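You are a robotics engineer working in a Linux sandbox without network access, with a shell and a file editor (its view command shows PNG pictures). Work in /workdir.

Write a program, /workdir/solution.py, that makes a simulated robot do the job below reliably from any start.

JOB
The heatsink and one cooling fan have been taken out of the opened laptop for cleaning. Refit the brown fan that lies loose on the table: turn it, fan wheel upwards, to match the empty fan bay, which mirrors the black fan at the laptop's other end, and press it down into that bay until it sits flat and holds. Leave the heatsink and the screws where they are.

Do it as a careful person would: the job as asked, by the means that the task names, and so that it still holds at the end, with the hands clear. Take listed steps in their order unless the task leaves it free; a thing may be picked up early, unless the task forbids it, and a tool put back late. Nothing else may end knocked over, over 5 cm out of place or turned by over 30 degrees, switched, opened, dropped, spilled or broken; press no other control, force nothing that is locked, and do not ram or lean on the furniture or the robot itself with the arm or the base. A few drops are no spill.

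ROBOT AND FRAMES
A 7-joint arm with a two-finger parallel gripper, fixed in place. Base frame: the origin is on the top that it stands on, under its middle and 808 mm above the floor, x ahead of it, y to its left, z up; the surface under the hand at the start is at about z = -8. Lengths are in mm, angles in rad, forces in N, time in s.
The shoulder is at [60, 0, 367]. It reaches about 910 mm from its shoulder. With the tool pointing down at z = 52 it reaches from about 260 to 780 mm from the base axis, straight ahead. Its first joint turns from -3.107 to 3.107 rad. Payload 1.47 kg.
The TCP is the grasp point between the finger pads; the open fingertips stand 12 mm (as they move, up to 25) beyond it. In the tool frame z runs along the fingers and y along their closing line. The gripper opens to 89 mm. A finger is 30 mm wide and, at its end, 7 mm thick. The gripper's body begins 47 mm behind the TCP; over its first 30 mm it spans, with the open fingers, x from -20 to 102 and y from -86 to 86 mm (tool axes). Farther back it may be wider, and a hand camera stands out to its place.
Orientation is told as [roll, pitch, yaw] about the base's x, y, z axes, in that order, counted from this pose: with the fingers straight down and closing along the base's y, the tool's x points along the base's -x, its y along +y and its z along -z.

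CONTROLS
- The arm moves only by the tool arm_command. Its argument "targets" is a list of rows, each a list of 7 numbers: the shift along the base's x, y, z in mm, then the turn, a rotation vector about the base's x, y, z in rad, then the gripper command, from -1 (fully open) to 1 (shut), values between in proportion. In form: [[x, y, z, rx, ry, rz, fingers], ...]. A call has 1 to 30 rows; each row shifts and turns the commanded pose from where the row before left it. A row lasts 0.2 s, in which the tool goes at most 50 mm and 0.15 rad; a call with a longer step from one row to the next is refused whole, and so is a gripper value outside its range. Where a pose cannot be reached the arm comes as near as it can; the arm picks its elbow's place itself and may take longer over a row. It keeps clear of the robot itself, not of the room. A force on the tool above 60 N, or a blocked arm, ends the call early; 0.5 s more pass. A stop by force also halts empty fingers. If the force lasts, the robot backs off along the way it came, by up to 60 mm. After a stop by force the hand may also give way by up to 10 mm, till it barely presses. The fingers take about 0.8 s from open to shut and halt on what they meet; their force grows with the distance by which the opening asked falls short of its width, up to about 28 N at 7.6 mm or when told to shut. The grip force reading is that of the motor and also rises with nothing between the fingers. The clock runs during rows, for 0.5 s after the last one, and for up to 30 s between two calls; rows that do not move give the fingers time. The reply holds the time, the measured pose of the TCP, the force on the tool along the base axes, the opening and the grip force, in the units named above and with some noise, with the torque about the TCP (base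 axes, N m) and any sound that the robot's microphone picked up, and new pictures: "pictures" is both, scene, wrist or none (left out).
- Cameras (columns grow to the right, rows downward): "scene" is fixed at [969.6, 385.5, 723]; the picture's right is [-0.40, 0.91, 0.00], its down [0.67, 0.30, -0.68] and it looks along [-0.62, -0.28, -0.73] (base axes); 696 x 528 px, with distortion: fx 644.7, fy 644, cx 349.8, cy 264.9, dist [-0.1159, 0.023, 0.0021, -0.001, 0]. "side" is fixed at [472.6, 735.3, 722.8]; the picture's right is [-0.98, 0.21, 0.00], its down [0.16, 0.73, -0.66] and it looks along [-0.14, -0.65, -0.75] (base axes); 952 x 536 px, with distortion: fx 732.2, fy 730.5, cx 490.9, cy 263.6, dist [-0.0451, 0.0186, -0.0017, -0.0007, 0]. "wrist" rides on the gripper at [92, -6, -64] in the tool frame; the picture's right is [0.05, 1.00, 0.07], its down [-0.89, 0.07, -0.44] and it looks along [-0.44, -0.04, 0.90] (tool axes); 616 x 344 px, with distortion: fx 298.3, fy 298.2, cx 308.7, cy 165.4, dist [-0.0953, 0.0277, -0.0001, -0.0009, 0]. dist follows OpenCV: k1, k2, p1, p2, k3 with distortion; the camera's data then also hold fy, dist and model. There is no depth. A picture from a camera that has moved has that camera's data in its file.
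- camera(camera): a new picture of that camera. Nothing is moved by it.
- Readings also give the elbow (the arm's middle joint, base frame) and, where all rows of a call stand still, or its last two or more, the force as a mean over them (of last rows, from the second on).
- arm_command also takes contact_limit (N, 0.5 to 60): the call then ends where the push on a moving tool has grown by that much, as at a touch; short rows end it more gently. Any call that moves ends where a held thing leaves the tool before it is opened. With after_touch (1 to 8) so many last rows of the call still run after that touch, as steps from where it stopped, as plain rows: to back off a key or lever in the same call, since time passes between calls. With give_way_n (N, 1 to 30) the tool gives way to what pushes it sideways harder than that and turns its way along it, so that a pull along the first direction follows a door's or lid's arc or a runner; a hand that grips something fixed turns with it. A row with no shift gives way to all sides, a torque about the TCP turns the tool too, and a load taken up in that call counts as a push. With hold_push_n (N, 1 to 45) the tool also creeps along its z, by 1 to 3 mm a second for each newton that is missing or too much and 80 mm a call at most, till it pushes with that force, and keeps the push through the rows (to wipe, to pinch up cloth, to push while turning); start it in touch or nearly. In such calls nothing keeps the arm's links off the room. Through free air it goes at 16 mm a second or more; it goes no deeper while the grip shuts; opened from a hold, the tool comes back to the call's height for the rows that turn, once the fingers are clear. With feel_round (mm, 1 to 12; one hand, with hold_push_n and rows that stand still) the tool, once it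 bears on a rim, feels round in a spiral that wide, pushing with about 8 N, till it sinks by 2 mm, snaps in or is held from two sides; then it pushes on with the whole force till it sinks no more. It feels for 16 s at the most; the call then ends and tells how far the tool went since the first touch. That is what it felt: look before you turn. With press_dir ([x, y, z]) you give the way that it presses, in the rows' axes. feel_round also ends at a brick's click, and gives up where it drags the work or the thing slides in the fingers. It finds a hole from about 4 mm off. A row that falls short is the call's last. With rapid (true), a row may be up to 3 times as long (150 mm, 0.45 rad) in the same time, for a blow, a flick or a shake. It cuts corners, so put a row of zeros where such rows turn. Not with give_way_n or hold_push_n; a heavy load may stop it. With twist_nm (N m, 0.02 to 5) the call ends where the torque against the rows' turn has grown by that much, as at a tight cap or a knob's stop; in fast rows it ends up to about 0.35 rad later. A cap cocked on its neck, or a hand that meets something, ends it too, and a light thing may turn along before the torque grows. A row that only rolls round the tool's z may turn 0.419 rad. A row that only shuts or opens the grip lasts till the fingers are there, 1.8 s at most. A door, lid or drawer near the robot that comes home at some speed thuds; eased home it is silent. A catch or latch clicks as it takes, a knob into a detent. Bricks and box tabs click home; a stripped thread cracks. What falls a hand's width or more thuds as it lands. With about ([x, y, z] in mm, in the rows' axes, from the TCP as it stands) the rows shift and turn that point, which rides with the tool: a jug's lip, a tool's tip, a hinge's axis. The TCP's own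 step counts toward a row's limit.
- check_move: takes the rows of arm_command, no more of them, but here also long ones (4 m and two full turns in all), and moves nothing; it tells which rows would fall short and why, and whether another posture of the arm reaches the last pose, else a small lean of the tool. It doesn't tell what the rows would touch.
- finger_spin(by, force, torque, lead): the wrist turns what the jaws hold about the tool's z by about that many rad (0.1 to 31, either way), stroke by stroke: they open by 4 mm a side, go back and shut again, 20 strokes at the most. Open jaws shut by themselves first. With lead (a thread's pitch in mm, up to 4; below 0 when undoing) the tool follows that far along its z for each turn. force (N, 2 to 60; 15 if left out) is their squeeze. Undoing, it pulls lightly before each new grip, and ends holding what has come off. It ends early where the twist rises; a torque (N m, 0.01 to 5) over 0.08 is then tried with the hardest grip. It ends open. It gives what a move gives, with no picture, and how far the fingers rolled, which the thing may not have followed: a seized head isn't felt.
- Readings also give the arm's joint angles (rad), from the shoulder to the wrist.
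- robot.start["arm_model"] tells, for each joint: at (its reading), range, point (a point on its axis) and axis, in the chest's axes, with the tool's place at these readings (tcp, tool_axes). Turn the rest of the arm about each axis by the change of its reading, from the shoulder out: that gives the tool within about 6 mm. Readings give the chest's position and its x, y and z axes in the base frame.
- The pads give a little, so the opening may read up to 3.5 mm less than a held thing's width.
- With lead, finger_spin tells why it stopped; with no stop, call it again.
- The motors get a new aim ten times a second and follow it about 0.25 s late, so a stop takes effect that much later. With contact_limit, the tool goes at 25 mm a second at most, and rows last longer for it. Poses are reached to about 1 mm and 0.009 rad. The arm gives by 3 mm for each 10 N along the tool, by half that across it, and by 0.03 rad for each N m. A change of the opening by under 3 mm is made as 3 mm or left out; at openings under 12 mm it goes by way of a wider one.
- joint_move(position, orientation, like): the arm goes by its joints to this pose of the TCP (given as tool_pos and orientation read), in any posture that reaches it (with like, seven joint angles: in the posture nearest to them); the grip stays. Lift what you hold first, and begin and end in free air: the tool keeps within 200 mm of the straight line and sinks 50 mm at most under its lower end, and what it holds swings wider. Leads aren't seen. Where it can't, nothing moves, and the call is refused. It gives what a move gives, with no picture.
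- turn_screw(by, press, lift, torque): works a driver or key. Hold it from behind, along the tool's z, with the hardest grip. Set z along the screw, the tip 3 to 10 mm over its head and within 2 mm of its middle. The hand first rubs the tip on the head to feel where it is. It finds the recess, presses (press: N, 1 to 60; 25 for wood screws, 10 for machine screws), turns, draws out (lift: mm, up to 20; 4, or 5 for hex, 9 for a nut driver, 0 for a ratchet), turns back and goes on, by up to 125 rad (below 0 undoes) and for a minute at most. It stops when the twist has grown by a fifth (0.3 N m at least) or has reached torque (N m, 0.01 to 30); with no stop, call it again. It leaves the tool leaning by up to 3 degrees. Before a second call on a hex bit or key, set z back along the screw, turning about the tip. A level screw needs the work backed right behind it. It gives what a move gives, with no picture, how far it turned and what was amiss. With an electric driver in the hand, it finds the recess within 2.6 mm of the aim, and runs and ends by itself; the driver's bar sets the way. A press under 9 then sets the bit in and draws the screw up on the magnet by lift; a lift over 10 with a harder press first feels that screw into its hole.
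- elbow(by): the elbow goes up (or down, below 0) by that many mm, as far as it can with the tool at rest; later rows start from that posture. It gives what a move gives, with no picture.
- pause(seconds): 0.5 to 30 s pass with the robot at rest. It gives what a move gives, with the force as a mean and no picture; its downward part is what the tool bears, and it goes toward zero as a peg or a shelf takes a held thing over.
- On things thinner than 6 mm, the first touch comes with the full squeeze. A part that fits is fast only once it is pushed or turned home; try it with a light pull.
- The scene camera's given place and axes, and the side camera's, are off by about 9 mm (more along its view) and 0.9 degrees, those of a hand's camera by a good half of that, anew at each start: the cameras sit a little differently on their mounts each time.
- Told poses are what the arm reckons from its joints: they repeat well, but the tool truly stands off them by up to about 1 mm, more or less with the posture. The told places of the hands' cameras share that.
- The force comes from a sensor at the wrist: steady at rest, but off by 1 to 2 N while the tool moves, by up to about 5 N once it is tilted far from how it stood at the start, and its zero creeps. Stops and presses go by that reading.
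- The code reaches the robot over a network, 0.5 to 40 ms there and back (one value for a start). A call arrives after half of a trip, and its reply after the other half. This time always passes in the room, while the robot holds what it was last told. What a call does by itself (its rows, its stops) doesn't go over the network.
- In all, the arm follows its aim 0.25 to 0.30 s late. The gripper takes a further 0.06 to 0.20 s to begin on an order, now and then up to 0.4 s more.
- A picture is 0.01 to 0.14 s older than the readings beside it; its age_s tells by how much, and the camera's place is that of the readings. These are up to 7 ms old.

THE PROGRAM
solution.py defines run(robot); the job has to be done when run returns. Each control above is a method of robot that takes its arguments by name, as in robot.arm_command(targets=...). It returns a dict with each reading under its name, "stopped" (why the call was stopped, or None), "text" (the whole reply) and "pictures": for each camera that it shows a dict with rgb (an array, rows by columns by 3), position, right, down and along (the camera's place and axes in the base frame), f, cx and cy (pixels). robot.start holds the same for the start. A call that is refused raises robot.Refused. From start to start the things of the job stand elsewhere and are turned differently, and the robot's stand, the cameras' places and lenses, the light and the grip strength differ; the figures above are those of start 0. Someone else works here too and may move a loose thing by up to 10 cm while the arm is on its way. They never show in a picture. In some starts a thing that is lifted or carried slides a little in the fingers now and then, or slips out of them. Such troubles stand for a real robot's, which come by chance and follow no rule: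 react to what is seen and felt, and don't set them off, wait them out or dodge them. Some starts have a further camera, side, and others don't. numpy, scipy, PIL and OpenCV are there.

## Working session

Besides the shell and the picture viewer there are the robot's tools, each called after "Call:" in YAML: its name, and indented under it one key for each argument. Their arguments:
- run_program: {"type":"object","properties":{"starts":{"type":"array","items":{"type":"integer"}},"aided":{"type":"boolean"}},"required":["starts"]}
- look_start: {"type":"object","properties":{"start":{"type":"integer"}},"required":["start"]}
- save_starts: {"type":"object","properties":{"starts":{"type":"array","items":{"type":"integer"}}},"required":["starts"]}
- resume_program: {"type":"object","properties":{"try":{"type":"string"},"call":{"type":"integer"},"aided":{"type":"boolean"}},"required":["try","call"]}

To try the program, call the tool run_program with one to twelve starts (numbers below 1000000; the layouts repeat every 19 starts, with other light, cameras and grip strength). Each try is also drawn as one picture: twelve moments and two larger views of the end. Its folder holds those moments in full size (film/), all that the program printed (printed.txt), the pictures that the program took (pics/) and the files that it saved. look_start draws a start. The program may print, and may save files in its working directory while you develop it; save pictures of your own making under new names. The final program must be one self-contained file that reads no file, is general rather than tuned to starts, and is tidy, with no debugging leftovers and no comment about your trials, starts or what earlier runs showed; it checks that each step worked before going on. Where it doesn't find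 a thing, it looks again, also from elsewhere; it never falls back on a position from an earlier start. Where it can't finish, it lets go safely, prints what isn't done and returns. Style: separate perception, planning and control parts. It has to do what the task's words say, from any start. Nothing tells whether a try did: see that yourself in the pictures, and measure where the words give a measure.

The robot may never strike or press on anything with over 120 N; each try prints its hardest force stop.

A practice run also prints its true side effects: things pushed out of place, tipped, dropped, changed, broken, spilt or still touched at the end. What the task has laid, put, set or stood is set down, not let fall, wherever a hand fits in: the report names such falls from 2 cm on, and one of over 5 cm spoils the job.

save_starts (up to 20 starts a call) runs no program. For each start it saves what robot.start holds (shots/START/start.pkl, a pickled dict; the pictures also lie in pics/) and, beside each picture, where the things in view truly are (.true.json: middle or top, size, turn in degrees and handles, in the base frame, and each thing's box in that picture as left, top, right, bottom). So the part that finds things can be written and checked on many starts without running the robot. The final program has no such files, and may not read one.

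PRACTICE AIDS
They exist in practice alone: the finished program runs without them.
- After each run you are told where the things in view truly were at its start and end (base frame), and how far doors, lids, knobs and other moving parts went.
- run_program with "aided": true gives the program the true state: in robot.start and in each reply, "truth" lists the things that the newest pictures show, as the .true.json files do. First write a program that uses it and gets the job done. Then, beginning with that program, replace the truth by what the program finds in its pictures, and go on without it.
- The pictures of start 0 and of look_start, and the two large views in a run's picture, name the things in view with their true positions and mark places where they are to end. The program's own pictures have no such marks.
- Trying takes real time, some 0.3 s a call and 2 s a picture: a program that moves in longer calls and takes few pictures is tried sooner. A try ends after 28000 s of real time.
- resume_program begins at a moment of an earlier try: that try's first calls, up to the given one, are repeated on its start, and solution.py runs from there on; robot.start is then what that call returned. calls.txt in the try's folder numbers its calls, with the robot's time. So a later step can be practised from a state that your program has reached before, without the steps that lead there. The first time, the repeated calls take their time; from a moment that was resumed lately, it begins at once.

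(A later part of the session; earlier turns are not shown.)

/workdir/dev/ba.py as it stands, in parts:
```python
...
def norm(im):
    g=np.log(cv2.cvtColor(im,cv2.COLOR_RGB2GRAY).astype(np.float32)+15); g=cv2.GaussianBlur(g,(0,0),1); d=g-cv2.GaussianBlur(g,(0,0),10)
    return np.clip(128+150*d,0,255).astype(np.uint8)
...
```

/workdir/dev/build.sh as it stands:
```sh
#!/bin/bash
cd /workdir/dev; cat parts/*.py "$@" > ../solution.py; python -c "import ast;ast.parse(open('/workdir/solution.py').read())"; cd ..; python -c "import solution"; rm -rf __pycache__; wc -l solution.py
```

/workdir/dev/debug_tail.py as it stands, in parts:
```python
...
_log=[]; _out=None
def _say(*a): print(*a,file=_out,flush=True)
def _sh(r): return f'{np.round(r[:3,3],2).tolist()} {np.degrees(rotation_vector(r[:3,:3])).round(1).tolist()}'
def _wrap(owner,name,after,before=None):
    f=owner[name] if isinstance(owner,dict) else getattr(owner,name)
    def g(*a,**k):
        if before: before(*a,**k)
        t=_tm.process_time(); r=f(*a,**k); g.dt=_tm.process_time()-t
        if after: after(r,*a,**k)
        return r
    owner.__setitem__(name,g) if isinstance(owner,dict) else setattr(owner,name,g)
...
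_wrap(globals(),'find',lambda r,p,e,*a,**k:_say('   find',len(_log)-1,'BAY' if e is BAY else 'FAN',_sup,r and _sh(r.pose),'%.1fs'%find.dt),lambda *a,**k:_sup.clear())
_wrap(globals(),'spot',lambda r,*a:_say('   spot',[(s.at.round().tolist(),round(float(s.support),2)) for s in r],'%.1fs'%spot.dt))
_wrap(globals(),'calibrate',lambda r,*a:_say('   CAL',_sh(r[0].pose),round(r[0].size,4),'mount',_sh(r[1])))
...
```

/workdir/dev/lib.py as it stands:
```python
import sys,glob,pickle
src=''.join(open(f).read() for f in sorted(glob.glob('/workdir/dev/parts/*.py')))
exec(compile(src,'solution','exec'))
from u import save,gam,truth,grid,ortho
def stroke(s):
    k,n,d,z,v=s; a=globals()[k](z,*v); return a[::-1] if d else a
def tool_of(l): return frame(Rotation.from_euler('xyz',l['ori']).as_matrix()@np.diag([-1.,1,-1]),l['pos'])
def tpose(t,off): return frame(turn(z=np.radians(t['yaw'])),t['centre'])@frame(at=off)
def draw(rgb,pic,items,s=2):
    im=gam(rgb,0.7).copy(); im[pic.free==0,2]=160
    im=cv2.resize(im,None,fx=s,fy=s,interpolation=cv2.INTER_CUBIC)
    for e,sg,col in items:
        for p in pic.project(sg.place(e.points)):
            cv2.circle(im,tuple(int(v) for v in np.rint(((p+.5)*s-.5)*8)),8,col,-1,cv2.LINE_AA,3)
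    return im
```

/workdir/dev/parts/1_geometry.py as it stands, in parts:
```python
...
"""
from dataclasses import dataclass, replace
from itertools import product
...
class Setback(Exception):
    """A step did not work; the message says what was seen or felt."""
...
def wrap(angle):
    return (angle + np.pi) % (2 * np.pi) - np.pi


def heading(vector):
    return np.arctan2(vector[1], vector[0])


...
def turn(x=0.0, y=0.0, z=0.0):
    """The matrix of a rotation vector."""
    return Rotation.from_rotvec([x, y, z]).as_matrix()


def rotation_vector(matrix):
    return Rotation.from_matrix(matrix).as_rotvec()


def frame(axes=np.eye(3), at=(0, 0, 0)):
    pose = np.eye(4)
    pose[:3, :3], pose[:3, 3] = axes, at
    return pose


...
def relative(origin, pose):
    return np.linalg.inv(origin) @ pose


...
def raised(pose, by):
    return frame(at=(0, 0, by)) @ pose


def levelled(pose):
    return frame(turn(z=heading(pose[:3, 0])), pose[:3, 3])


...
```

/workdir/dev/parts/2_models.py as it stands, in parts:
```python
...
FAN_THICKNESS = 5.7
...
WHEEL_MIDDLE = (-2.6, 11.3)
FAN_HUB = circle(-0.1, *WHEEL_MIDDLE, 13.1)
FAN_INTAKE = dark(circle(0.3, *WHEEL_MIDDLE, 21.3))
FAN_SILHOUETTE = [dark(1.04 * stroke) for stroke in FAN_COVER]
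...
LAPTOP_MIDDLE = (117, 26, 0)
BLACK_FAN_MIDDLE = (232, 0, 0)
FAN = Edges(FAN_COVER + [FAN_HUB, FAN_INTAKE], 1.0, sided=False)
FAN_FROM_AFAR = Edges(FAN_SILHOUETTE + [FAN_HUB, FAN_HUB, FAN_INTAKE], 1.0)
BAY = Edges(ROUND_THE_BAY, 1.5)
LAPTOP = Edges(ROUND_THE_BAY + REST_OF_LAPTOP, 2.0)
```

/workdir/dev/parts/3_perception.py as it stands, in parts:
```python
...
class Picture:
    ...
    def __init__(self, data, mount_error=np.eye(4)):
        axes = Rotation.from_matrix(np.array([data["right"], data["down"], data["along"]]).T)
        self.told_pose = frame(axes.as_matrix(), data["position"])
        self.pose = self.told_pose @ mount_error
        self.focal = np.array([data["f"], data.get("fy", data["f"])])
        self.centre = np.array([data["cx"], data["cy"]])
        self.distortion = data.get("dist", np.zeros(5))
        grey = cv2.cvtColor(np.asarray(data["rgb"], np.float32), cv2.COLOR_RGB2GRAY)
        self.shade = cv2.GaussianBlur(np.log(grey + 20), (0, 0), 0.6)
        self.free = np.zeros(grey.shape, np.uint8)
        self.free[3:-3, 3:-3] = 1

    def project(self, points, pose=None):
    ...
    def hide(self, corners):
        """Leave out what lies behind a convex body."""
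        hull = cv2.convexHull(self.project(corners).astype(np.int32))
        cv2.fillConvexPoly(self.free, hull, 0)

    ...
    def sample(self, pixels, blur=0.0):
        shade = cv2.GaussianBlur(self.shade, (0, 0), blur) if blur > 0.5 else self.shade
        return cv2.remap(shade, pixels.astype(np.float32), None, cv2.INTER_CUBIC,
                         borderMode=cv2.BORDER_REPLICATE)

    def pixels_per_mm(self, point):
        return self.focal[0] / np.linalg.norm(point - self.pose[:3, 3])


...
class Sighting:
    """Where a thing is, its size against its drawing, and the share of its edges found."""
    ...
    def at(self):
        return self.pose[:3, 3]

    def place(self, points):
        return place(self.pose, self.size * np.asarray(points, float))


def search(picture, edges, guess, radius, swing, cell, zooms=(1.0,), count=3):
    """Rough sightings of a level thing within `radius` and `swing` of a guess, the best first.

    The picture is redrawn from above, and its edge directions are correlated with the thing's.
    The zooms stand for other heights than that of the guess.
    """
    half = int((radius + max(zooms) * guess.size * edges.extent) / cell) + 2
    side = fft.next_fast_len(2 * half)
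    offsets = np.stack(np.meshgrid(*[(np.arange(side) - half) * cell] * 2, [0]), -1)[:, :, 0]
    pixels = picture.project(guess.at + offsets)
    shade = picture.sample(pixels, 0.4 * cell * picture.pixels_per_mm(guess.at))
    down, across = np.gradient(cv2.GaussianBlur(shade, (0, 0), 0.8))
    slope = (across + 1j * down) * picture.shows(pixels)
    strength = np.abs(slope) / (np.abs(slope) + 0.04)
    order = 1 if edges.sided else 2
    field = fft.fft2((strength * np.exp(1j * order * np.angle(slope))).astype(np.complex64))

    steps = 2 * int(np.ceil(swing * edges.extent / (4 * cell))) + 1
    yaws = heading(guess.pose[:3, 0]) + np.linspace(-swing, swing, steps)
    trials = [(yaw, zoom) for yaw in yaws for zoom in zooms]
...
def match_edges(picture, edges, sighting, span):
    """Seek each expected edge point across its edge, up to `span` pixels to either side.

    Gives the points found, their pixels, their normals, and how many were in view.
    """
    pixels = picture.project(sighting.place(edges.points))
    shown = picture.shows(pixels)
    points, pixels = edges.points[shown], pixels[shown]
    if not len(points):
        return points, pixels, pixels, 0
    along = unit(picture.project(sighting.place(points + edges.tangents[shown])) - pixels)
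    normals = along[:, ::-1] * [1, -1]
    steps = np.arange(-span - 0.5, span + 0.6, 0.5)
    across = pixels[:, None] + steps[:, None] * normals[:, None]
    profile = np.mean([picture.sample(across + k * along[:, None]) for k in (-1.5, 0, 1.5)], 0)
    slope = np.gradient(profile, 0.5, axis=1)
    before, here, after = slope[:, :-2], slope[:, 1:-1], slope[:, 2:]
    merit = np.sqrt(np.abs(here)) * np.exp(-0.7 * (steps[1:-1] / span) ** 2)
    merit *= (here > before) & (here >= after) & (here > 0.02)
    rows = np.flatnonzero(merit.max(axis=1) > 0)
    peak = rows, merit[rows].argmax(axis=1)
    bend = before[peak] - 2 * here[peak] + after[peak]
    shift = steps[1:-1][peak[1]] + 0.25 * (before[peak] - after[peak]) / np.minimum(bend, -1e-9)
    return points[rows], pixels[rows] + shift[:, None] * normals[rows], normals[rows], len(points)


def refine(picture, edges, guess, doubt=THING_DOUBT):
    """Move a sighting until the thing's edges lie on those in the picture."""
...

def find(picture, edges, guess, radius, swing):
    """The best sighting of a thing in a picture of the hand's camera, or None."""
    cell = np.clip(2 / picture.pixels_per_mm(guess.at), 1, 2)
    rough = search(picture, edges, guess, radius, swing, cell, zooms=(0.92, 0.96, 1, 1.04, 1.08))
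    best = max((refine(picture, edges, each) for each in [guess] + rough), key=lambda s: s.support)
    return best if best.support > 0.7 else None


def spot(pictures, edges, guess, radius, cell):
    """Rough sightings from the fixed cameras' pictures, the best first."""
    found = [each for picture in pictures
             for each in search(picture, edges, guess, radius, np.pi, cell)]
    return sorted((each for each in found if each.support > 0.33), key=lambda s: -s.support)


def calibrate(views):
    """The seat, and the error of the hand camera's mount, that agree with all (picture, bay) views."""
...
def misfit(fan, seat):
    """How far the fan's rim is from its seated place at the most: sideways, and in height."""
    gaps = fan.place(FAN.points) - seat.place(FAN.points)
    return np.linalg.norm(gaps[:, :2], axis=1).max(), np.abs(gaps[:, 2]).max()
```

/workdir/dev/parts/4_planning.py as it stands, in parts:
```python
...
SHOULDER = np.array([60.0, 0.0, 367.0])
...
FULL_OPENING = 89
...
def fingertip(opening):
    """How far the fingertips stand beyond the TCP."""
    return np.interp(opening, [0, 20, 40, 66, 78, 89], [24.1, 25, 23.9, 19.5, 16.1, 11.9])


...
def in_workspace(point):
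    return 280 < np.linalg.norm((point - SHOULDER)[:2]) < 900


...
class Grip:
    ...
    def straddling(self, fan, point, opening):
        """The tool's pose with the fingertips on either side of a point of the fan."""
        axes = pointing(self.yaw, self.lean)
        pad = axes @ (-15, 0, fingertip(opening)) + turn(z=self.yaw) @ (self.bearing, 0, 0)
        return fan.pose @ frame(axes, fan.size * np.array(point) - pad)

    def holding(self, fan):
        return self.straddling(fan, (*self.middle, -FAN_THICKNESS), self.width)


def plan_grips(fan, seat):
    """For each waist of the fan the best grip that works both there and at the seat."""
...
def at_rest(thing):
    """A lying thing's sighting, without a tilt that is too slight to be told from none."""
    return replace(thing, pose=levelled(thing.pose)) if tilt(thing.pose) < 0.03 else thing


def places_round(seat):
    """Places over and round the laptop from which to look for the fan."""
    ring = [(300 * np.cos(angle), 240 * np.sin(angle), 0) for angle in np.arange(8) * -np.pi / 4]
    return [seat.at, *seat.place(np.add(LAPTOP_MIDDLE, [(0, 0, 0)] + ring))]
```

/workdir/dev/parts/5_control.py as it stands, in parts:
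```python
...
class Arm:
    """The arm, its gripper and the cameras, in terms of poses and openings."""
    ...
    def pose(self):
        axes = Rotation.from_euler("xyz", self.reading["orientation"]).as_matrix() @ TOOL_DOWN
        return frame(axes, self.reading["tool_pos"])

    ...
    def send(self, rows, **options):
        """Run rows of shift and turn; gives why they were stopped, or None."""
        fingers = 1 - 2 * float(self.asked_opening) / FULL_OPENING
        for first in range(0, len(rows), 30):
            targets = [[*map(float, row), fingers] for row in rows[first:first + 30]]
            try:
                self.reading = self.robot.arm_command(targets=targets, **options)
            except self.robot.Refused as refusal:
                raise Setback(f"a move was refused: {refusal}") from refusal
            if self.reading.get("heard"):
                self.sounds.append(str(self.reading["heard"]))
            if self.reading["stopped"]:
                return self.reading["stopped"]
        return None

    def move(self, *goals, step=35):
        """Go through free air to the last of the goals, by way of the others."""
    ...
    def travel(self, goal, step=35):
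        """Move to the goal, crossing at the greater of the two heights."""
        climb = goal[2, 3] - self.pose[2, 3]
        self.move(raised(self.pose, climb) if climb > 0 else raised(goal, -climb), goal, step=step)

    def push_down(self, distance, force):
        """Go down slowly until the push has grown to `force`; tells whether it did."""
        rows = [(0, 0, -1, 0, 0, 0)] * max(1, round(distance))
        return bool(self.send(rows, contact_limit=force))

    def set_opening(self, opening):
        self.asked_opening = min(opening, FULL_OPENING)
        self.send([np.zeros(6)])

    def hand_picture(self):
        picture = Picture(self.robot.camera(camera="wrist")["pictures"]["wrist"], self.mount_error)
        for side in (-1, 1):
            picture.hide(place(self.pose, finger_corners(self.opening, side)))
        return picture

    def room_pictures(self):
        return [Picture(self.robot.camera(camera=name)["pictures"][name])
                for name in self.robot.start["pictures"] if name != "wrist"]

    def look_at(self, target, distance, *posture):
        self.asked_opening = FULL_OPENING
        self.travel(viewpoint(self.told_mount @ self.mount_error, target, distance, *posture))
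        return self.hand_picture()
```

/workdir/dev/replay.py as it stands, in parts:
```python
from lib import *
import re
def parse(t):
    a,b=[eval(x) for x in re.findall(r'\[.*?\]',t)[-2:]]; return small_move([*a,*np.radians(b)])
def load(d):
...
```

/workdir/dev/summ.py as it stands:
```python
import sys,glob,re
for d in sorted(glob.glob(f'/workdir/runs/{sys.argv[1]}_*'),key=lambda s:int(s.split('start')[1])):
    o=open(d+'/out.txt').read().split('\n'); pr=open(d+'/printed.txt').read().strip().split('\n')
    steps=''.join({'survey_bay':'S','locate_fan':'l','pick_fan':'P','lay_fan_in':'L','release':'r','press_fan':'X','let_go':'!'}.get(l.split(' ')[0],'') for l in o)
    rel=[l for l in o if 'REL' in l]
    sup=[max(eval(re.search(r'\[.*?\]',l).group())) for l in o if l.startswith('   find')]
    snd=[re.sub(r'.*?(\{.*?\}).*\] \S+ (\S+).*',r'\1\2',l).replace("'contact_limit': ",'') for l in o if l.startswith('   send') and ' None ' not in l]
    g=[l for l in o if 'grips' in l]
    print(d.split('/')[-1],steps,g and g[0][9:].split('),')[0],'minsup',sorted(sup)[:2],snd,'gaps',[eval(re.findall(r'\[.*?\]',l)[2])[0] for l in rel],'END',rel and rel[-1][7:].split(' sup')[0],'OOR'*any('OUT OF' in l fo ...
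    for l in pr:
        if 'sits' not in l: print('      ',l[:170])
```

View /workdir/pics/a.png

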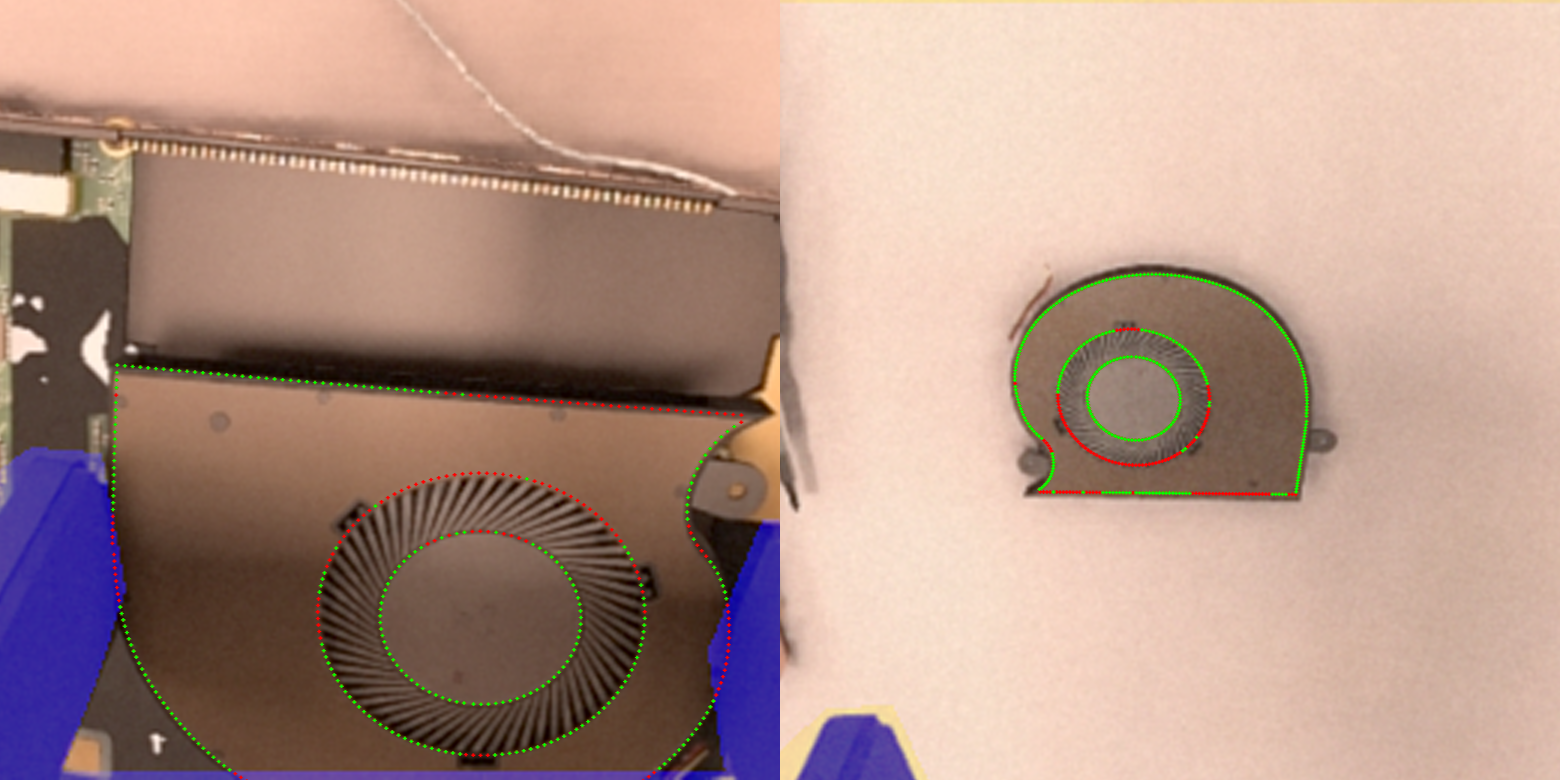

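```bash
cd /workdir/dev; cat > t5.py <<'E'
from replay import *
import os
res={}
for d in sorted(os.listdir('../runs')):
    if d<'011': continue
    hand=[]
    for i,(p,e,s) in load(d).items():
        if s is None: continue
        s=refine(p,e,s); far=np.linalg.norm(s.at-p.pose[:3,3])>200
        res.setdefault((p.step,bool(far)),[]).append(s.support)
        if p.step=='lay_fan_in':
            r=relative(p.tool,s.pose); hand.append(r)
    x=np.array([np.r_[relative(hand[0],h)[:3,3],np.degrees(rotation_vector(relative(hand[0],h)[:3,:3]))] for h in hand])
    print(d,np.ptp(x,0).round(2),'yaw',[round(float(np.degrees(wrap(4*heading(h[1,:3]))/4)),1) for h in hand])
for k,v in res.items(): print(k,np.percentile(v,[0,25,50]).round(2))
E
python t5.py
python - <<'E'
s=open('/workdir/dev/parts/3_perception.py').read()
s=s.replace("cv2.GaussianBlur(np.log(grey + 20), (0, 0), 0.6)","cv2.GaussianBlur(grey + 20, (0, 0), 0.6)")
s=s.replace("shade = picture.sample(pixels, 0.4 * cell * picture.pixels_per_mm(guess.at))","shade = picture.sample(pixels, 0.4 * cell * picture.pixels_per_mm(guess.at))")
s=s.replace("np.gradient(cv2.GaussianBlur(shade, (0, 0), 0.8))","np.gradient(cv2.GaussianBlur(np.log(np.maximum(shade, 1)), (0, 0), 0.8))")
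s=s.replace("slope = np.gradient(profile, 0.5, axis=1)","slope = np.gradient(profile, 0.5, axis=1) / profile.mean(axis=1, keepdims=True)")
open('/workdir/dev/parts/3_perception.py','w').write(s)
E
python t5.py
```

```text
011_start0 [0.37 0.04 0.06 0.6  0.03 0.27] yaw [-0.2, -0.1, -0.4]
012_start10 [0.15 0.22 0.17 0.29 0.46 0.24] yaw [-0.2, -0.0, -0.1]
012_start13 [0.35 0.82 0.71 0.42 0.84 0.47] yaw [0.3, 0.8, 0.4]
012_start18 [0.18 0.64 0.47 0.41 0.32 0.43] yaw [0.3, 0.4, -0.0]
012_start2 [0.17 0.25 0.39 0.18 0.52 0.26] yaw [0.1, 0.2, -0.1]
012_start8 [0.3  0.32 0.41 0.04 0.02 0.02] yaw [0.1, 0.1, 0.1]
012_start9 [0.36 0.16 0.3  0.4  0.09 0.31] yaw [0.2, -0.1, -0.1]
('survey_bay', True) [0.93 0.95 0.96]
('survey_bay', False) [0.89 0.93 0.96]
('locate_fan', True) [0.73 0.78 0.84]
('locate_fan', False) [0.91 0.96 0.97]
('pick_fan', False) [0.87 0.92 0.97]
('lay_fan_in', False) [0.68 0.82 0.89]
011_start0 [0.4  0.32 0.17 0.19 0.06 0.06] yaw [-0.2, -0.2, -0.3]
012_start10 [0.14 0.22 0.1  0.24 0.38 0.15] yaw [-0.3, -0.1, -0.2]
012_start13 [0.31 0.51 0.59 0.38 0.72 0.27] yaw [0.4, 0.6, 0.5]
012_start18 [0.23 0.15 0.24 0.19 0.29 0.19] yaw [0.2, 0.3, 0.1]
012_start2 [0.17 0.29 0.43 0.09 0.52 0.29] yaw [0.1, 0.2, -0.1]
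012_start8 [0.29 0.32 0.41 0.06 0.02 0.02] yaw [0.1, 0.1, 0.1]
012_start9 [0.34 0.15 0.32 0.3  0.12 0.24] yaw [-0.5, -0.7, -0.7]
('survey_bay', True) [0.94 0.95 0.96]
('survey_bay', False) [0.89 0.92 0.94]
('locate_fan', True) [0.7  0.78 0.82]
('locate_fan', False) [0.91 0.96 0.97]
('pick_fan', False) [0.87 0.95 0.96]
('lay_fan_in', False) [0.84 0.88 0.89]
```

```bash
cd /workdir/dev; cat > t6.py <<'E'
from replay import *
import os
import matplotlib
E
python t6.py 2>&1 | tail -1; cat > t6.py <<'E'
from replay import *
import os
acc={}
for d in sorted(os.listdir('../runs')):
    if d<'011': continue
    V=load(d); last=max(V)
    for i,(p,e,s) in V.items():
        if s is None or np.linalg.norm(s.at-p.pose[:3,3])>200: continue
        s=refine(p,e,s); P,px,n,_=match_edges(p,e,s,3)
        idx=np.argmin(np.linalg.norm(P[:,None]-e.points,axis=2),1)
        left=np.cross([0,0,1],e.tangents[idx]); sc=np.sum((p.project(s.place(P+left))-p.project(s.place(P)))*n,1)
        r=np.full(len(e.points),np.nan); r[idx]=np.sum((px-p.project(s.place(P)))*n,1)/sc
        acc.setdefault('bay' if e is BAY else 'hand' if p.step=='lay_fan_in' else 'seated' if i>=last-1 else 'table',[]).append(r)
import warnings; warnings.simplefilter('ignore')
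for k,v in acc.items():
    v=np.array(v); n=24 if k=='bay' else 16
    print(k.ljust(7),' '.join('%3.0f'%(100*np.nanmedian(v[:,j:j+n])) for j in range(0,v.shape[1],n)))
E
python t6.py
```

```text
ModuleNotFoundError: No module named 'matplotlib'
bay       3   7   8   8   9   5   9   7  23  13   6  -2   9   1  34   6   1  19  19   9   2  14   9   7   6  12  10   8   3   6  17   7   8  13   9
table     4   2  -0   1   5   3  -5   5   2   1   0   5   8   8   4   4   2  -3   1   7   7   8  23  18  10  15  15  17  20  18  -7
hand     -4   6   4  -3  -3  -0  -3 -11 -14  -9 -19  12  13  14  13  13  -2 -26  -6  26  44  17   5   0  -0   3   6   5  13  20 -13
seated   -0  -1   1   1  -1   1   5  -0  -8  -1   6  11  14   3  -0   3   0   1   6  12  11   7  11  10   8   8   8  14  16  13 -23
```

```bash
cd /workdir/dev; sed -i 's/WHEEL_MIDDLE, 13.1/WHEEL_MIDDLE, 13/; s/WHEEL_MIDDLE, 21.3/WHEEL_MIDDLE, 21.4/' parts/2_models.py
python - <<'E'
def sub(f,*pairs):
    s=open(f).read()
    for a,b in pairs:
        assert a in s,a
        s=s.replace(a,b)
    open(f,'w').write(s)
sub('parts/1_geometry.py',('from dataclasses','import re\nfrom dataclasses'))
sub('parts/3_perception.py',('def find(picture, edges, guess, radius, swing):','def find(picture, edges, guess, radius, swing, least):'),('best.support > 0.7','best.support > least'),
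('''def spot(pictures, edges, guess, radius, cell):
    """Rough sightings from the fixed cameras' pictures, the best first."""
    found = [each for picture in pictures
             for each in search(picture, edges, guess, radius, np.pi, cell)]
    return sorted((each for each in found if each.support > 0.33), key=lambda s: -s.support)
''','''def spot(pictures, edges, guess, radius, cell, least):
    """Rough sightings from the fixed cameras' pictures, one for each place, the best first."""
    found = [each for picture in pictures
             for each in search(picture, edges, guess, radius, np.pi, cell)]
    kept = []
    for each in sorted(found, key=lambda s: -s.support):
        if each.support > least and all(np.linalg.norm(each.at - s.at) > 50 for s in kept):
            kept.append(each)
    return kept
'''))
sub('parts/4_planning.py',('return 280 <','return 200 <'),('300 * np.cos(angle), 240 *','220 * np.cos(angle), 170 *'),('np.arange(8) * -np.pi / 4','np.arange(6) * -np.pi / 3'))
sub('parts/5_control.py',('''            if self.reading.get("heard"):
                self.sounds.append(str(self.reading["heard"]))
''','''            self.sounds += re.findall("snap|click|pop", str(self.reading.get("heard")))
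'''))
E
cat > parts/6_job.py <<'E'
# ======================================================================================
# The job
# ======================================================================================

FAR_VIEW, NEAR_VIEW = 230, 130          # the hand camera's distance
# Roll, lean and sideways aim of the views that tell both the seat and the camera's mount.
SURVEY_POSTURES = ((0, 0, 0), (0.7, 0, 0), (0, -0.26, 0), (-0.7, 0, 0), (0, 0.21, 0),
                   (0, 0, 0.4), (0, 0, -0.4))
LIKELY, SURE = 0.55, 0.7                # shares of a thing's edges that have to be found
CARRY_HEIGHT, HOVER_HEIGHT = 22, 8      # of the fan over its seated place
PRESS_OPENING = 44                      # the fingertips bear on the cover, beside the wheel
TOUCH_FORCE = 3
PRESS_FORCES = (6, 13, 22, 35)
ROUNDS = 16


class Job:
    def __init__(self, robot):
        self.arm = Arm(robot)
        self.overview = []      # room pictures taken with the hand high up
        self.seat = None        # where the fan belongs
        self.fan = None         # where the fan was last seen
        self.taken_at = None    # the tool's pose when it took the fan
        self.in_hand = None     # the fan's pose in the tool's frame, while it is carried
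        self.pressed = False    # since the fan was last taken
        self.missed_grips = 0

    @property
    def snapped(self):
        return self.arm.sounds[-1:] in (["snap"], ["click"])

    def do(self):
        """Look how things stand and take the next step, until the fan is seen to be home."""
        for _ in range(ROUNDS):
            try:
                if self.seat is None:
                    self.survey_bay()
                self.locate_fan()
                sideways, height = misfit(self.fan, self.seat)
                if self.pressed and max(sideways, height) < (2.0 if self.snapped else 1.0):
                    return True
                if sideways < 2.5 and not self.pressed:
                    self.press_fan()
                else:
                    self.pick_fan()
                    self.lay_fan_in()
            except Setback as setback:
                print(f"Setback: {setback}")
                with suppress(Setback):
                    self.let_go()
        return False

    # ---- looking ----

    def survey_bay(self):
        seat, views = self.find_bay(), []
        for posture in SURVEY_POSTURES:
            picture = self.arm.look_at(seat.place((20, -5, 0)), NEAR_VIEW, *posture)
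            bay = find(picture, BAY, seat, 40, 0.04, SURE)
            if bay:
                views.append((picture, bay))
        if len(views) < len(SURVEY_POSTURES) - 1:
            raise Setback("the bay was lost from sight")
        self.seat, self.arm.mount_error = calibrate(views)

    def find_bay(self):
        arm = self.arm
        high_up = raised(arm.pose, max(0, 220 - arm.pose[2, 3]))
        bench = Sighting(frame(at=(*SHOULDER[:2], 10)))
        for swing in (0, 0.4, -0.4):
            arm.travel(frame(turn(z=swing)) @ high_up)
            self.overview = arm.room_pictures()
            for laptop in spot(self.overview, LAPTOP, bench, radius=950, cell=3, least=0.34):
                if in_workspace(laptop.at):
                    bay = find(arm.look_at(laptop.at, FAR_VIEW), BAY, laptop, 130, 0.1, LIKELY)
                    if bay:
                        return replace(bay, pose=levelled(bay.pose))
        raise Setback("the laptop's fan bay was not found")

    def places_to_look(self):
        if self.fan:
            yield self.fan.at
        bench = replace(self.seat, pose=frame(at=self.seat.place(LAPTOP_MIDDLE) - (0, 0, 8)))
        pictures = self.arm.room_pictures() + self.overview
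        for fan in spot(pictures, FAN_FROM_AFAR, bench, radius=480, cell=1.5, least=0.4)[:3]:
            yield fan.at
        yield from places_round(self.seat)

    def locate_fan(self):
        if self.fan and self.inspect_fan(self.fan):
            return
        for target in filter(in_workspace, self.places_to_look()):
            guess = replace(self.seat, pose=frame(at=(*target[:2], self.seat.at[2])))
            fan = find(self.arm.look_at(guess.at, FAR_VIEW), FAN, guess, 200, np.pi, LIKELY)
            if fan and self.inspect_fan(fan):
                return
        raise Setback("the brown fan was not found")

    def inspect_fan(self, guess):
        if np.linalg.norm(guess.at - self.seat.place(BLACK_FAN_MIDDLE)) < 50:
            return False
        picture = self.arm.look_at(guess.at, NEAR_VIEW)
        fan = find(picture, FAN, guess, 60, np.pi, SURE)
        if fan:
            self.fan = fan
            if np.linalg.norm(fan.at - self.seat.at) < 15:
                self.check_seat(picture)
        return fan is not None

    def check_seat(self, picture):
        """Measure the seat anew in a picture that shows the fan too, so that errors cancel."""
        picture.hide(self.fan.place(1.1 * FAN.points))
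        seat = refine(picture, BAY, self.seat, doubt=np.array([3, 3, 1, 0.002, 0.002, 0.03]))
        self.seat = seat if seat.support > LIKELY else None
        if self.seat is None:
            raise Setback("the bay is not seen where it was")

    def carried_fan(self):
        return replace(self.fan, pose=self.arm.pose @ self.in_hand)

    def check_hold(self):
        """See how the fan now sits in the fingers, and where the seat is under it."""
        picture = self.arm.hand_picture()
        fan = self.arm.holds and find(picture, FAN, self.carried_fan(), 25, 0.15, LIKELY)
        if not fan:
            raise Setback("the fan is not seen in the fingers")
        self.fan, self.in_hand = fan, relative(self.arm.pose, fan.pose)
        self.check_seat(picture)

    # ---- handling ----

    def pick_fan(self):
        arm = self.arm
        self.pressed = False
        grips = plan_grips(at_rest(self.fan), self.seat)
        grip = grips[self.missed_grips % len(grips)]
        arm.asked_opening = min(grip.width + 11, FULL_OPENING)
        arm.travel(raised(grip.holding(at_rest(self.fan)), 22))
        fan = find(arm.hand_picture(), FAN, self.fan, 40, np.pi, LIKELY)
        if fan is None or misfit(fan, self.fan)[0] > 6:
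            raise Setback("the fan is not seen where it was")
        self.fan = at_rest(fan)
        if not self.close_on_fan(grip):
            self.missed_grips += 1
            raise Setback("the fingers did not get hold of the fan's sides")
        self.taken_at, self.in_hand = arm.pose, relative(arm.pose, self.fan.pose)
        arm.sounds.clear()

    def close_on_fan(self, grip):
        """Feel for the ground beside the fan, and shut so that the tips end just over it."""
        arm = self.arm
        hold = grip.holding(self.fan)
        tips_advance = fingertip(grip.width) - fingertip(arm.opening)
        arm.move(raised(hold @ frame(at=(0, 0, tips_advance)), 22))
        arm.push_down(26, TOUCH_FORCE)
        deepest = arm.pose @ frame(at=(0, 0, -tips_advance))
        if deepest[2, 3] - hold[2, 3] > FAN_THICKNESS - 0.5:
            return False
        arm.move(deepest)
        arm.set_opening(0)
        if abs(arm.opening - grip.width) > 4:
            arm.set_opening(grip.width + 11)
        return arm.holds

    def over_seat(self, height):
        return raised(self.seat.pose @ np.linalg.inv(self.in_hand), height)

    def lay_fan_in(self):
        arm = self.arm
        lowest = self.fan.place(FAN.points)[:, 2].min()
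        arm.move(raised(arm.pose, max(12, self.seat.at[2] + CARRY_HEIGHT - lowest)), step=10)
        arm.travel(self.over_seat(CARRY_HEIGHT), step=25)
        self.check_hold()
        for _ in range(3):
            arm.travel(self.over_seat(HOVER_HEIGHT + 2), step=10)
            self.check_hold()
            arm.travel(self.over_seat(HOVER_HEIGHT), step=10)
            arm.push_down(HOVER_HEIGHT + 3, TOUCH_FORCE)
            self.check_hold()
            sideways, height = misfit(self.fan, self.seat)
            if sideways < 1.3 and height < 5:
                break
        self.release()

    def release(self):
        self.fan, self.in_hand = self.carried_fan(), None
        self.arm.set_opening(self.arm.opening + 7)
        self.arm.move(raised(self.arm.pose, 25), step=10)

    def press_fan(self):
        arm = self.arm
        arm.asked_opening = PRESS_OPENING * self.fan.size
        grip = plan_grips(self.seat, self.seat)[0]
        arm.travel(raised(grip.straddling(self.seat, (*WHEEL_MIDDLE, 0), arm.asked_opening), 8))
        for force in PRESS_FORCES:
            if not arm.push_down(20, force):
                raise Setback("the fingers felt no fan under them")
            if self.snapped:
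                break
        self.pressed = True
        arm.move(raised(arm.pose, 25), step=10)

    def let_go(self):
        """Put a held fan back where it was taken, and lift the hand off the work."""
        arm = self.arm
        arm.send([np.zeros(6)] * 4)
        if arm.holds and self.in_hand is not None:
            arm.move(raised(arm.pose, 12), step=10)
            arm.travel(raised(self.taken_at, CARRY_HEIGHT + 8), step=25)
            arm.push_down(CARRY_HEIGHT + 12, TOUCH_FORCE)
            self.release()
            return
        if self.in_hand is not None:
            lost = self.carried_fan()
            self.fan = replace(lost, pose=raised(lost.pose, self.seat_height - lost.at[2]))
            self.in_hand = None
        arm.move(raised(arm.pose, 25), step=10)


def run(robot):
    job = Job(robot)
    done = job.do()
    with suppress(Setback):
        job.arm.move(raised(job.arm.pose, 80))
    if not done:
        print("Not done: the brown fan is not seated in its bay.")
    elif job.snapped:
        print("The brown fan has snapped into its bay and sits flat.")
    else:
        print("The brown fan was pressed and lies flat in its bay, but no snap was heard.")
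E
sed -i 's/^from dataclasses/from contextlib import suppress\nfrom dataclasses/' parts/1_geometry.py
python - <<'E'
s=open('/workdir/dev/parts/6_job.py').read()
s=s.replace('''            lost = self.carried_fan()
            self.fan = replace(lost, pose=raised(lost.pose, self.seat_height - lost.at[2]))
''','''            fall = min(arm.pose[2, 3] - self.taken_at[2, 3], CARRY_HEIGHT)
            self.fan = replace(self.fan, pose=raised(self.carried_fan().pose, -fall))
''')
open('/workdir/dev/parts/6_job.py','w').write(s)
E
cat > drops.py <<'E'


# ---------------- rehearsal: let the fan go along the way ----------------
ROUNDS=40
_drops=[0.3,0.42,0.52,0.62,0.75,0.9]; _from=[]
_lay=Job.lay_fan_in
def _lay2(j):
    if not _drops: return _lay(j)
    a=j.arm
    if not _from: _from.append(a.pose[:3,3]); _from.append(np.random.default_rng(int(abs(a.pose[0,3]*100))))
    f=_drops.pop(0)+_from[1].uniform(-.05,.05)
    lowest=j.fan.place(FAN.points)[:,2].min()
    a.move(raised(a.pose,max(12,j.seat.at[2]+CARRY_HEIGHT-lowest)),step=10)
    g=j.over_seat(CARRY_HEIGHT); g[:2,3]=_from[0][:2]+f*(g[:2,3]-_from[0][:2]); a.travel(g,step=25)
    h=find(a.hand_picture(),FAN,j.carried_fan(),25,.15,LIKELY); _say('   HELD',h and _sh(relative(j.carried_fan().pose,h.pose)))
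    a.set_opening(a.opening+6); a.move(raised(a.pose,5)); a.set_opening(0)
    raise Setback('rehearsed drop %.2f'%f)
Job.lay_fan_in=_lay2
def _tr(r,j,*a):
    t=_log[-1]['T'].get('brown cooling fan'); _say('   TRUE',t and (t['centre'],t['yaw'],t['tilt']))
_wrap(Job,'inspect_fan',_tr)
E
./build.sh debug_tail.py drops.py
```

```text
897 solution.py
```

Call:
run_program:
  starts: [1,32,27]
  aided: true

```text
start 1: the program crashed; ended at 1 s after 3 calls; force stops 0; side effects: none; picture: runs/013_start1/film.png
truly, at the start (base frame, mm): opened laptop middle [535.0, 124.0, 6.0], turned -136.0 degrees; brown cooling fan middle [367.0, 338.0, -2.0], turned -133.0 degrees; left fan wheel middle [378.0, 332.0, -2.0], turned to 0.0 degrees (shut 0.0, open 360.0); blue precision screwdriver middle [428.0, 236.0, 6.0], turned -42.0 degrees; teal ssd middle [456.0, 201.0, 7.0], turned -136.0 degrees; memory shield middle [506.0, 199.0, 7.0], turned -136.0 degrees; black cooling fan middle [440.0, 67.0, 6.0], turned -136.0 degrees; right fan wheel middle [441.0, 57.0, 6.0], turned to -0.0 degrees (shut 0.0, open 360.0); plastic pry card middle [285.0, 22.0, -4.0], turned -80.0 degrees; red antenna lead middle [421.0, 40.0, 10.0], turned to -0.0 degrees (shut 0.0, open 150.0); laptop lid middle [535.0, 124.0, -2.0], turned to -0.0 degrees (shut 0.0, open 135.0); usb board connector latch middle [488.0, 58.0, 7.0], turned to -0.0 degrees (shut 0.0, open 90.0); keyboard connector latch middle [536.0, 103.0, 7.0], turned to -0.0 degrees (shut 0.0, open 90.0); backlight ribbon cable middle [526.0, 77.0, 5.0], turned to -0.0 degrees (shut 0.0, open 50.0); sensor ribbon cable middle [518.0, 69.0, 5.0], turned to -0.0 degrees (shut 0.0, open 50.0);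 usb board ribbon cable middle [499.0, 45.0, 4.0], turned to -0.0 degrees (shut 0.0, open 50.0)
truly, at the end (base frame, mm): opened laptop middle [535.0, 124.0, 6.0], turned -136.0 degrees; brown cooling fan middle [367.0, 338.0, -2.0], turned -133.0 degrees; left fan wheel middle [378.0, 332.0, -2.0], turned to 0.0 degrees (shut 0.0, open 360.0); blue precision screwdriver middle [428.0, 236.0, 6.0], turned -42.0 degrees; teal ssd middle [456.0, 201.0, 7.0], turned -136.0 degrees; memory shield middle [506.0, 199.0, 7.0], turned -136.0 degrees; black cooling fan middle [440.0, 67.0, 6.0], turned -136.0 degrees; right fan wheel middle [441.0, 57.0, 6.0], turned to -0.0 degrees (shut 0.0, open 360.0); plastic pry card middle [285.0, 22.0, -4.0], turned -80.0 degrees; red antenna lead middle [421.0, 40.0, 10.0], turned to -0.0 degrees (shut 0.0, open 150.0); laptop lid middle [535.0, 124.0, -2.0], turned to -0.0 degrees (shut 0.0, open 135.0); usb board connector latch middle [488.0, 58.0, 7.0], turned to -0.0 degrees (shut 0.0, open 90.0); keyboard connector latch middle [536.0, 103.0, 7.0], turned to -0.0 degrees (shut 0.0, open 90.0); backlight ribbon cable middle [526.0, 77.0, 5.0], turned to -0.0 degrees (shut 0.0, open 50.0); sensor ribbon cable middle [518.0, 69.0, 5.0], turned to -0.0 degrees (shut 0.0, open 50.0); usb board ribbon cable middle [499.0, 45.0, 4.0], turned to -0.0 degrees (shut 0.0, open 50.0)
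truly, parts that move: left fan wheel turns from 0 (shut) to 360 (open) degrees: 0 at the start, 0 to 0 on the way, 0 at the end; right fan wheel turns from 0 (shut) to 360 (open) degrees: -0 at the start, -0 to -0 on the way, -0 at the end; red antenna lead turns from 0 (shut) to 150 (open) degrees: -0 at the start, -0 to -0 on the way, -0 at the end; laptop lid turns from 0 (shut) to 135 (open) degrees: -0 at the start, -0 to -0 on the way, -0 at the end; usb board connector latch turns from 0 (shut) to 90 (open) degrees: -0 at the start, -0 to -0 on the way, -0 at the end; keyboard connector latch turns from 0 (shut) to 90 (open) degrees: -0 at the start, -0 to -0 on the way, -0 at the end; backlight ribbon cable turns from 0 (shut) to 50 (open) degrees: -0 at the start, -0 to -0 on the way, -0 at the end; sensor ribbon cable turns from 0 (shut) to 50 (open) degrees: -0 at the start, -0 to -0 on the way, -0 at the end
Traceback (most recent call last):
  File "solution.py", line 874, in run
    try: _run(_Robot(robot))
         ~~~~^^^^^^^^^^^^^^^
  File "solution.py", line 824, in run
    done = job.do()
  File "solution.py", line 639, in do
    self.survey_bay()
    ~~~~~~~~~~~~~~~^^
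  File "solution.py", line 844, in g
    t=_tm.process_time(); r=f(*a,**k); g.dt=_tm.process_time()-t
                            ~^^^^^^^^
  File "solution.py", line 658, in survey_bay
    seat, views = self.find_bay(), []
                  ~~~~~~~~~~~~~^^
  File "solution.py", line 675, in find_bay
    for laptop in spot(self.overview, LAPTOP, bench, radius=950, cell=3, least=0.34):
                  ~~~~^^^^^^^^^^^^^^^^^^^^^^^^^^^^^^^^^^^^^^^^^^^^^^^^^^^^^^^^^^^^^^
  File "solution.py", line 845, in g
    if after: after(r,*a,**k)
              ~~~~~^^^^^^^^^^
TypeError: <lambda>() got an unexpected keyword argument 'radius'

start 32: the program crashed; ended at 1 s after 3 calls; force stops 0; side effects: none; picture: runs/013_start32/film.png
truly, at the start (base frame, mm): opened laptop middle [394.0, 337.0, 8.0], turned 6.0 degrees; memory shield middle [371.0, 261.0, 9.0], turned 6.0 degrees; audio board connector latch middle [311.0, 344.0, 8.0], turned to -0.0 degrees (shut 0.0, open 90.0); teal ssd middle [409.0, 229.0, 8.0], turned 6.0 degrees; audio board ribbon cable middle [309.0, 354.0, 6.0], turned to -0.0 degrees (shut 0.0, open 50.0); keyboard connector latch middle [406.0, 355.0, 8.0], turned to -0.0 degrees (shut 0.0, open 90.0); laptop lid middle [394.0, 338.0, -1.0], turned to -0.0 degrees (shut 0.0, open 135.0); blue precision screwdriver middle [398.0, 190.0, 7.0], turned 95.0 degrees; touchpad ribbon cable middle [366.0, 374.0, 5.0], turned to -0.0 degrees (shut 0.0, open 50.0); keyboard ribbon cable middle [403.0, 378.0, 5.0], turned to -0.0 degrees (shut 0.0, open 50.0); white antenna lead middle [202.0, 289.0, 1.0], turned to 0.0 degrees (shut 0.0, open 150.0); backlight ribbon cable middle [430.0, 369.0, 6.0], turned to -0.0 degrees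 (shut 0.0, open 50.0); sensor ribbon cable middle [440.0, 371.0, 6.0], turned to -0.0 degrees (shut 0.0, open 50.0); usb board connector latch middle [471.0, 362.0, 8.0], turned to -0.0 degrees (shut 0.0, open 90.0); usb board ribbon cable middle [470.0, 378.0, 6.0], turned to -0.0 degrees (shut 0.0, open 50.0); black cooling fan middle [504.0, 325.0, 7.0], turned 6.0 degrees
truly, at the end (base frame, mm): opened laptop middle [394.0, 337.0, 8.0], turned 6.0 degrees; memory shield middle [371.0, 261.0, 9.0], turned 6.0 degrees; teal ssd middle [409.0, 229.0, 8.0], turned 6.0 degrees; audio board ribbon cable middle [309.0, 354.0, 6.0], turned to -0.0 degrees (shut 0.0, open 50.0); keyboard connector latch middle [406.0, 355.0, 8.0], turned to -0.0 degrees (shut 0.0, open 90.0); laptop lid middle [394.0, 338.0, -1.0], turned to -0.0 degrees (shut 0.0, open 135.0); blue precision screwdriver middle [398.0, 190.0, 7.0], turned 95.0 degrees; touchpad ribbon cable middle [366.0, 374.0, 5.0], turned to -0.0 degrees (shut 0.0, open 50.0); keyboard ribbon cable middle [403.0, 378.0, 5.0], turned to -0.0 degrees (shut 0.0, open 50.0); white antenna lead middle [202.0, 289.0, 1.0], turned to 0.0 degrees (shut 0.0, open 150.0); backlight ribbon cable middle [430.0, 369.0, 6.0], turned to -0.0 degrees (shut 0.0, open 50.0); sensor ribbon cable middle [440.0, 371.0, 6.0], turned to -0.0 degrees (shut 0.0, open 50.0); usb board connector latch middle [471.0, 362.0, 8.0], turned to -0.0 degrees (shut 0.0, open 90.0); usb board ribbon cable middle [470.0, 378.0, 6.0], turned to -0.0 degrees (shut 0.0, open 50.0); black cooling fan middle [504.0, 325.0, 7.0], turned 6.0 degrees; right fan wheel middle [509.0, 334.0, 7.0], turned to -0.0 degrees (shut 0.0, open 360.0)
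truly, parts that move: audio board connector latch turns from 0 (shut) to 90 (open) degrees: -0 at the start, -0 to -0 on the way, -0 at the end; audio board ribbon cable turns from 0 (shut) to 50 (open) degrees: -0 at the start, -0 to -0 on the way, -0 at the end; keyboard connector latch turns from 0 (shut) to 90 (open) degrees: -0 at the start, -0 to -0 on the way, -0 at the end; laptop lid turns from 0 (shut) to 135 (open) degrees: -0 at the start, -0 to -0 on the way, -0 at the end; touchpad ribbon cable turns from 0 (shut) to 50 (open) degrees: -0 at the start, -0 to -0 on the way, -0 at the end; keyboard ribbon cable turns from 0 (shut) to 50 (open) degrees: -0 at the start, -0 to -0 on the way, -0 at the end; white antenna lead turns from 0 (shut) to 150 (open) degrees: 0 at the start, 0 to 0 on the way, 0 at the end; backlight ribbon cable turns from 0 (shut) to 50 (open) degrees: -0 at the start, -0 to -0 on the way, -0 at the end
Traceback (most recent call last):
  File "solution.py", line 874, in run
    try: _run(_Robot(robot))
         ~~~~^^^^^^^^^^^^^^^
  File "solution.py", line 824, in run
    done = job.do()
  File "solution.py", line 639, in do
    self.survey_bay()
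    ~~~~~~~~~~~~~~~^^
  File "solution.py", line 844, in g
    t=_tm.process_time(); r=f(*a,**k); g.dt=_tm.process_time()-t
                            ~^^^^^^^^
  File "solution.py", line 658, in survey_bay
    seat, views = self.find_bay(), []
                  ~~~~~~~~~~~~~^^
  File "solution.py", line 675, in find_bay
    for laptop in spot(self.overview, LAPTOP, bench, radius=950, cell=3, least=0.34):
                  ~~~~^^^^^^^^^^^^^^^^^^^^^^^^^^^^^^^^^^^^^^^^^^^^^^^^^^^^^^^^^^^^^^
  File "solution.py", line 845, in g
    if after: after(r,*a,**k)
              ~~~~~^^^^^^^^^^
TypeError: <lambda>() got an unexpected keyword argument 'radius'

start 27: the program crashed; ended at 2 s after 3 calls; force stops 0; side effects: none; picture: runs/013_start27/film.png
truly, at the start (base frame, mm): opened laptop middle [334.0, 640.0, 4.0], turned -93.0 degrees; screw dish middle [177.0, 274.0, 1.0], turned -91.0 degrees; plastic pry card middle [184.0, 431.0, -7.0], turned -67.0 degrees; syringe cap middle [145.0, 181.0, -4.0], turned -95.0 degrees; thermal paste syringe middle [179.0, 178.0, -3.0], turned -95.0 degrees; foam swab middle [164.0, 137.0, -6.0], turned -91.0 degrees; syringe plunger middle [235.0, 172.0, -2.0], slid to 0.0 (shut 0.0, open 30.0); foam swab middle [176.0, 115.0, -6.0], turned -98.0 degrees; blue precision screwdriver middle [190.0, 662.0, 3.0], turned -5.0 degrees; foam swab middle [178.0, 83.0, -6.0], turned -112.0 degrees; red antenna lead middle [310.0, 501.0, 8.0], turned to -0.0 degrees (shut 0.0, open 150.0); black cooling fan middle [305.0, 534.0, 4.0], turned -93.0 degrees; foam swab middle [167.0, 53.0, -6.0], turned -117.0 degrees; right fan wheel middle [313.0, 527.0, 4.0], turned to -0.0 degrees (shut 0.0, open 360.0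); teal ssd middle [225.0, 642.0, 5.0], turned -93.0 degrees; brown cooling fan middle [80.0, 707.0, -5.0], turned -95.0 degrees
truly, at the end (base frame, mm): opened laptop middle [334.0, 640.0, 4.0], turned -93.0 degrees; screw dish middle [177.0, 274.0, 1.0], turned -91.0 degrees; plastic pry card middle [184.0, 431.0, -7.0], turned -67.0 degrees; syringe cap middle [145.0, 181.0, -4.0], turned -95.0 degrees; thermal paste syringe middle [179.0, 178.0, -3.0], turned -95.0 degrees; foam swab middle [164.0, 137.0, -6.0], turned -91.0 degrees; syringe plunger middle [235.0, 172.0, -2.0], slid to 0.0 (shut 0.0, open 30.0); foam swab middle [176.0, 115.0, -6.0], turned -98.0 degrees; blue precision screwdriver middle [190.0, 662.0, 3.0], turned -5.0 degrees; foam swab middle [178.0, 83.0, -6.0], turned -112.0 degrees; red antenna lead middle [310.0, 501.0, 8.0], turned to -0.0 degrees (shut 0.0, open 150.0); black cooling fan middle [305.0, 534.0, 4.0], turned -93.0 degrees; foam swab middle [167.0, 53.0, -6.0], turned -117.0 degrees; right fan wheel middle [313.0, 527.0, 4.0], turned to -0.0 degrees (shut 0.0, open 360.0); teal ssd middle [225.0, 642.0, 5.0], turned -93.0 degrees; brown cooling fan middle [80.0, 707.0, -5.0], turned -95.0 degrees
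truly, parts that move: syringe plunger slides from 0 (shut) to 30 (open) mm: 0 at the start, 0 to 0 on the way, 0 at the end; red antenna lead turns from 0 (shut) to 150 (open) degrees: -0 at the start, -0 to -0 on the way, -0 at the end; right fan wheel turns from 0 (shut) to 360 (open) degrees: -0 at the start, -0 to -0 on the way, -0 at the end
Traceback (most recent call last):
  File "solution.py", line 874, in run
    try: _run(_Robot(robot))
         ~~~~^^^^^^^^^^^^^^^
  File "solution.py", line 824, in run
    done = job.do()
  File "solution.py", line 639, in do
    self.survey_bay()
    ~~~~~~~~~~~~~~~^^
  File "solution.py", line 844, in g
    t=_tm.process_time(); r=f(*a,**k); g.dt=_tm.process_time()-t
                            ~^^^^^^^^
  File "solution.py", line 658, in survey_bay
    seat, views = self.find_bay(), []
                  ~~~~~~~~~~~~~^^
  File "solution.py", line 675, in find_bay
    for laptop in spot(self.overview, LAPTOP, bench, radius=950, cell=3, least=0.34):
                  ~~~~^^^^^^^^^^^^^^^^^^^^^^^^^^^^^^^^^^^^^^^^^^^^^^^^^^^^^^^^^^^^^^
  File "solution.py", line 845, in g
    if after: after(r,*a,**k)
              ~~~~~^^^^^^^^^^
TypeError: <lambda>() got an unexpected keyword argument 'radius'
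```

```bash
cd /workdir/dev; python summ.py 013 | grep -v "^   "; grep -h TRUE ../runs/013*/out.txt | awk '{printf "%s ", $NF}'
```

```text
013_start1 S [] minsup [] [] gaps [] END [] 
013_start27 S [] minsup [] [] gaps [] END [] 
013_start32 S [] minsup [] [] gaps [] END [] 
```

```bash
cd /workdir/dev; sed -i "s/'spot',lambda r,\*a:/'spot',lambda r,*a,**k:/" debug_tail.py
cat > smoke.py <<'E'
import pickle,runpy,os,numpy as np
from scipy.spatial.transform import Rotation as R
os.makedirs('/tmp/smoke',exist_ok=True); os.chdir('/tmp/smoke')
class End(BaseException): pass
class Robot:
    class Refused(Exception): pass
    def __init__(s):
        s.start=pickle.load(open('/workdir/shots/0/start.pkl','rb')); s.L=pickle.load(open('/workdir/runs/011_start0/log.pkl','rb')); s.r=dict(s.start)
    def arm_command(s,targets,**k):
        r=dict(s.r,text='',stopped='touch' if k else None); r.pop('heard',None)
        for t in targets[:-3] if k else targets:
            assert np.linalg.norm(t[:3])<=50 and np.linalg.norm(t[3:6])<=.15 and abs(t[6])<=1
            r['tool_pos']=np.add(r['tool_pos'],t[:3]).tolist(); r['orientation']=(R.from_rotvec(t[3:6])*R.from_euler('xyz',r['orientation'])).as_euler('xyz').tolist()
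        r['opening']=(1-targets[-1][6])*44.5 or 69
        if k.get('contact_limit',0)>4: r['heard']='snap'
        s.r=r; return r
    def camera(s,camera):
        for l in s.L:
            if l['tag']==camera: s.L=[x for x in s.L if x is not l]; return {'pictures':{camera:l['pic']}}
        raise End
try: runpy.run_path('/workdir/solution.py')['run'](Robot())
except End: print('(out of pictures)')
E
./build.sh debug_tail.py; python smoke.py; ./build.sh debug_tail.py drops.py; python smoke.py
```

```text
876 solution.py
The brown fan has snapped into its bay and sits flat.
897 solution.py
Setback: rehearsed drop 0.28
(out of pictures)
```

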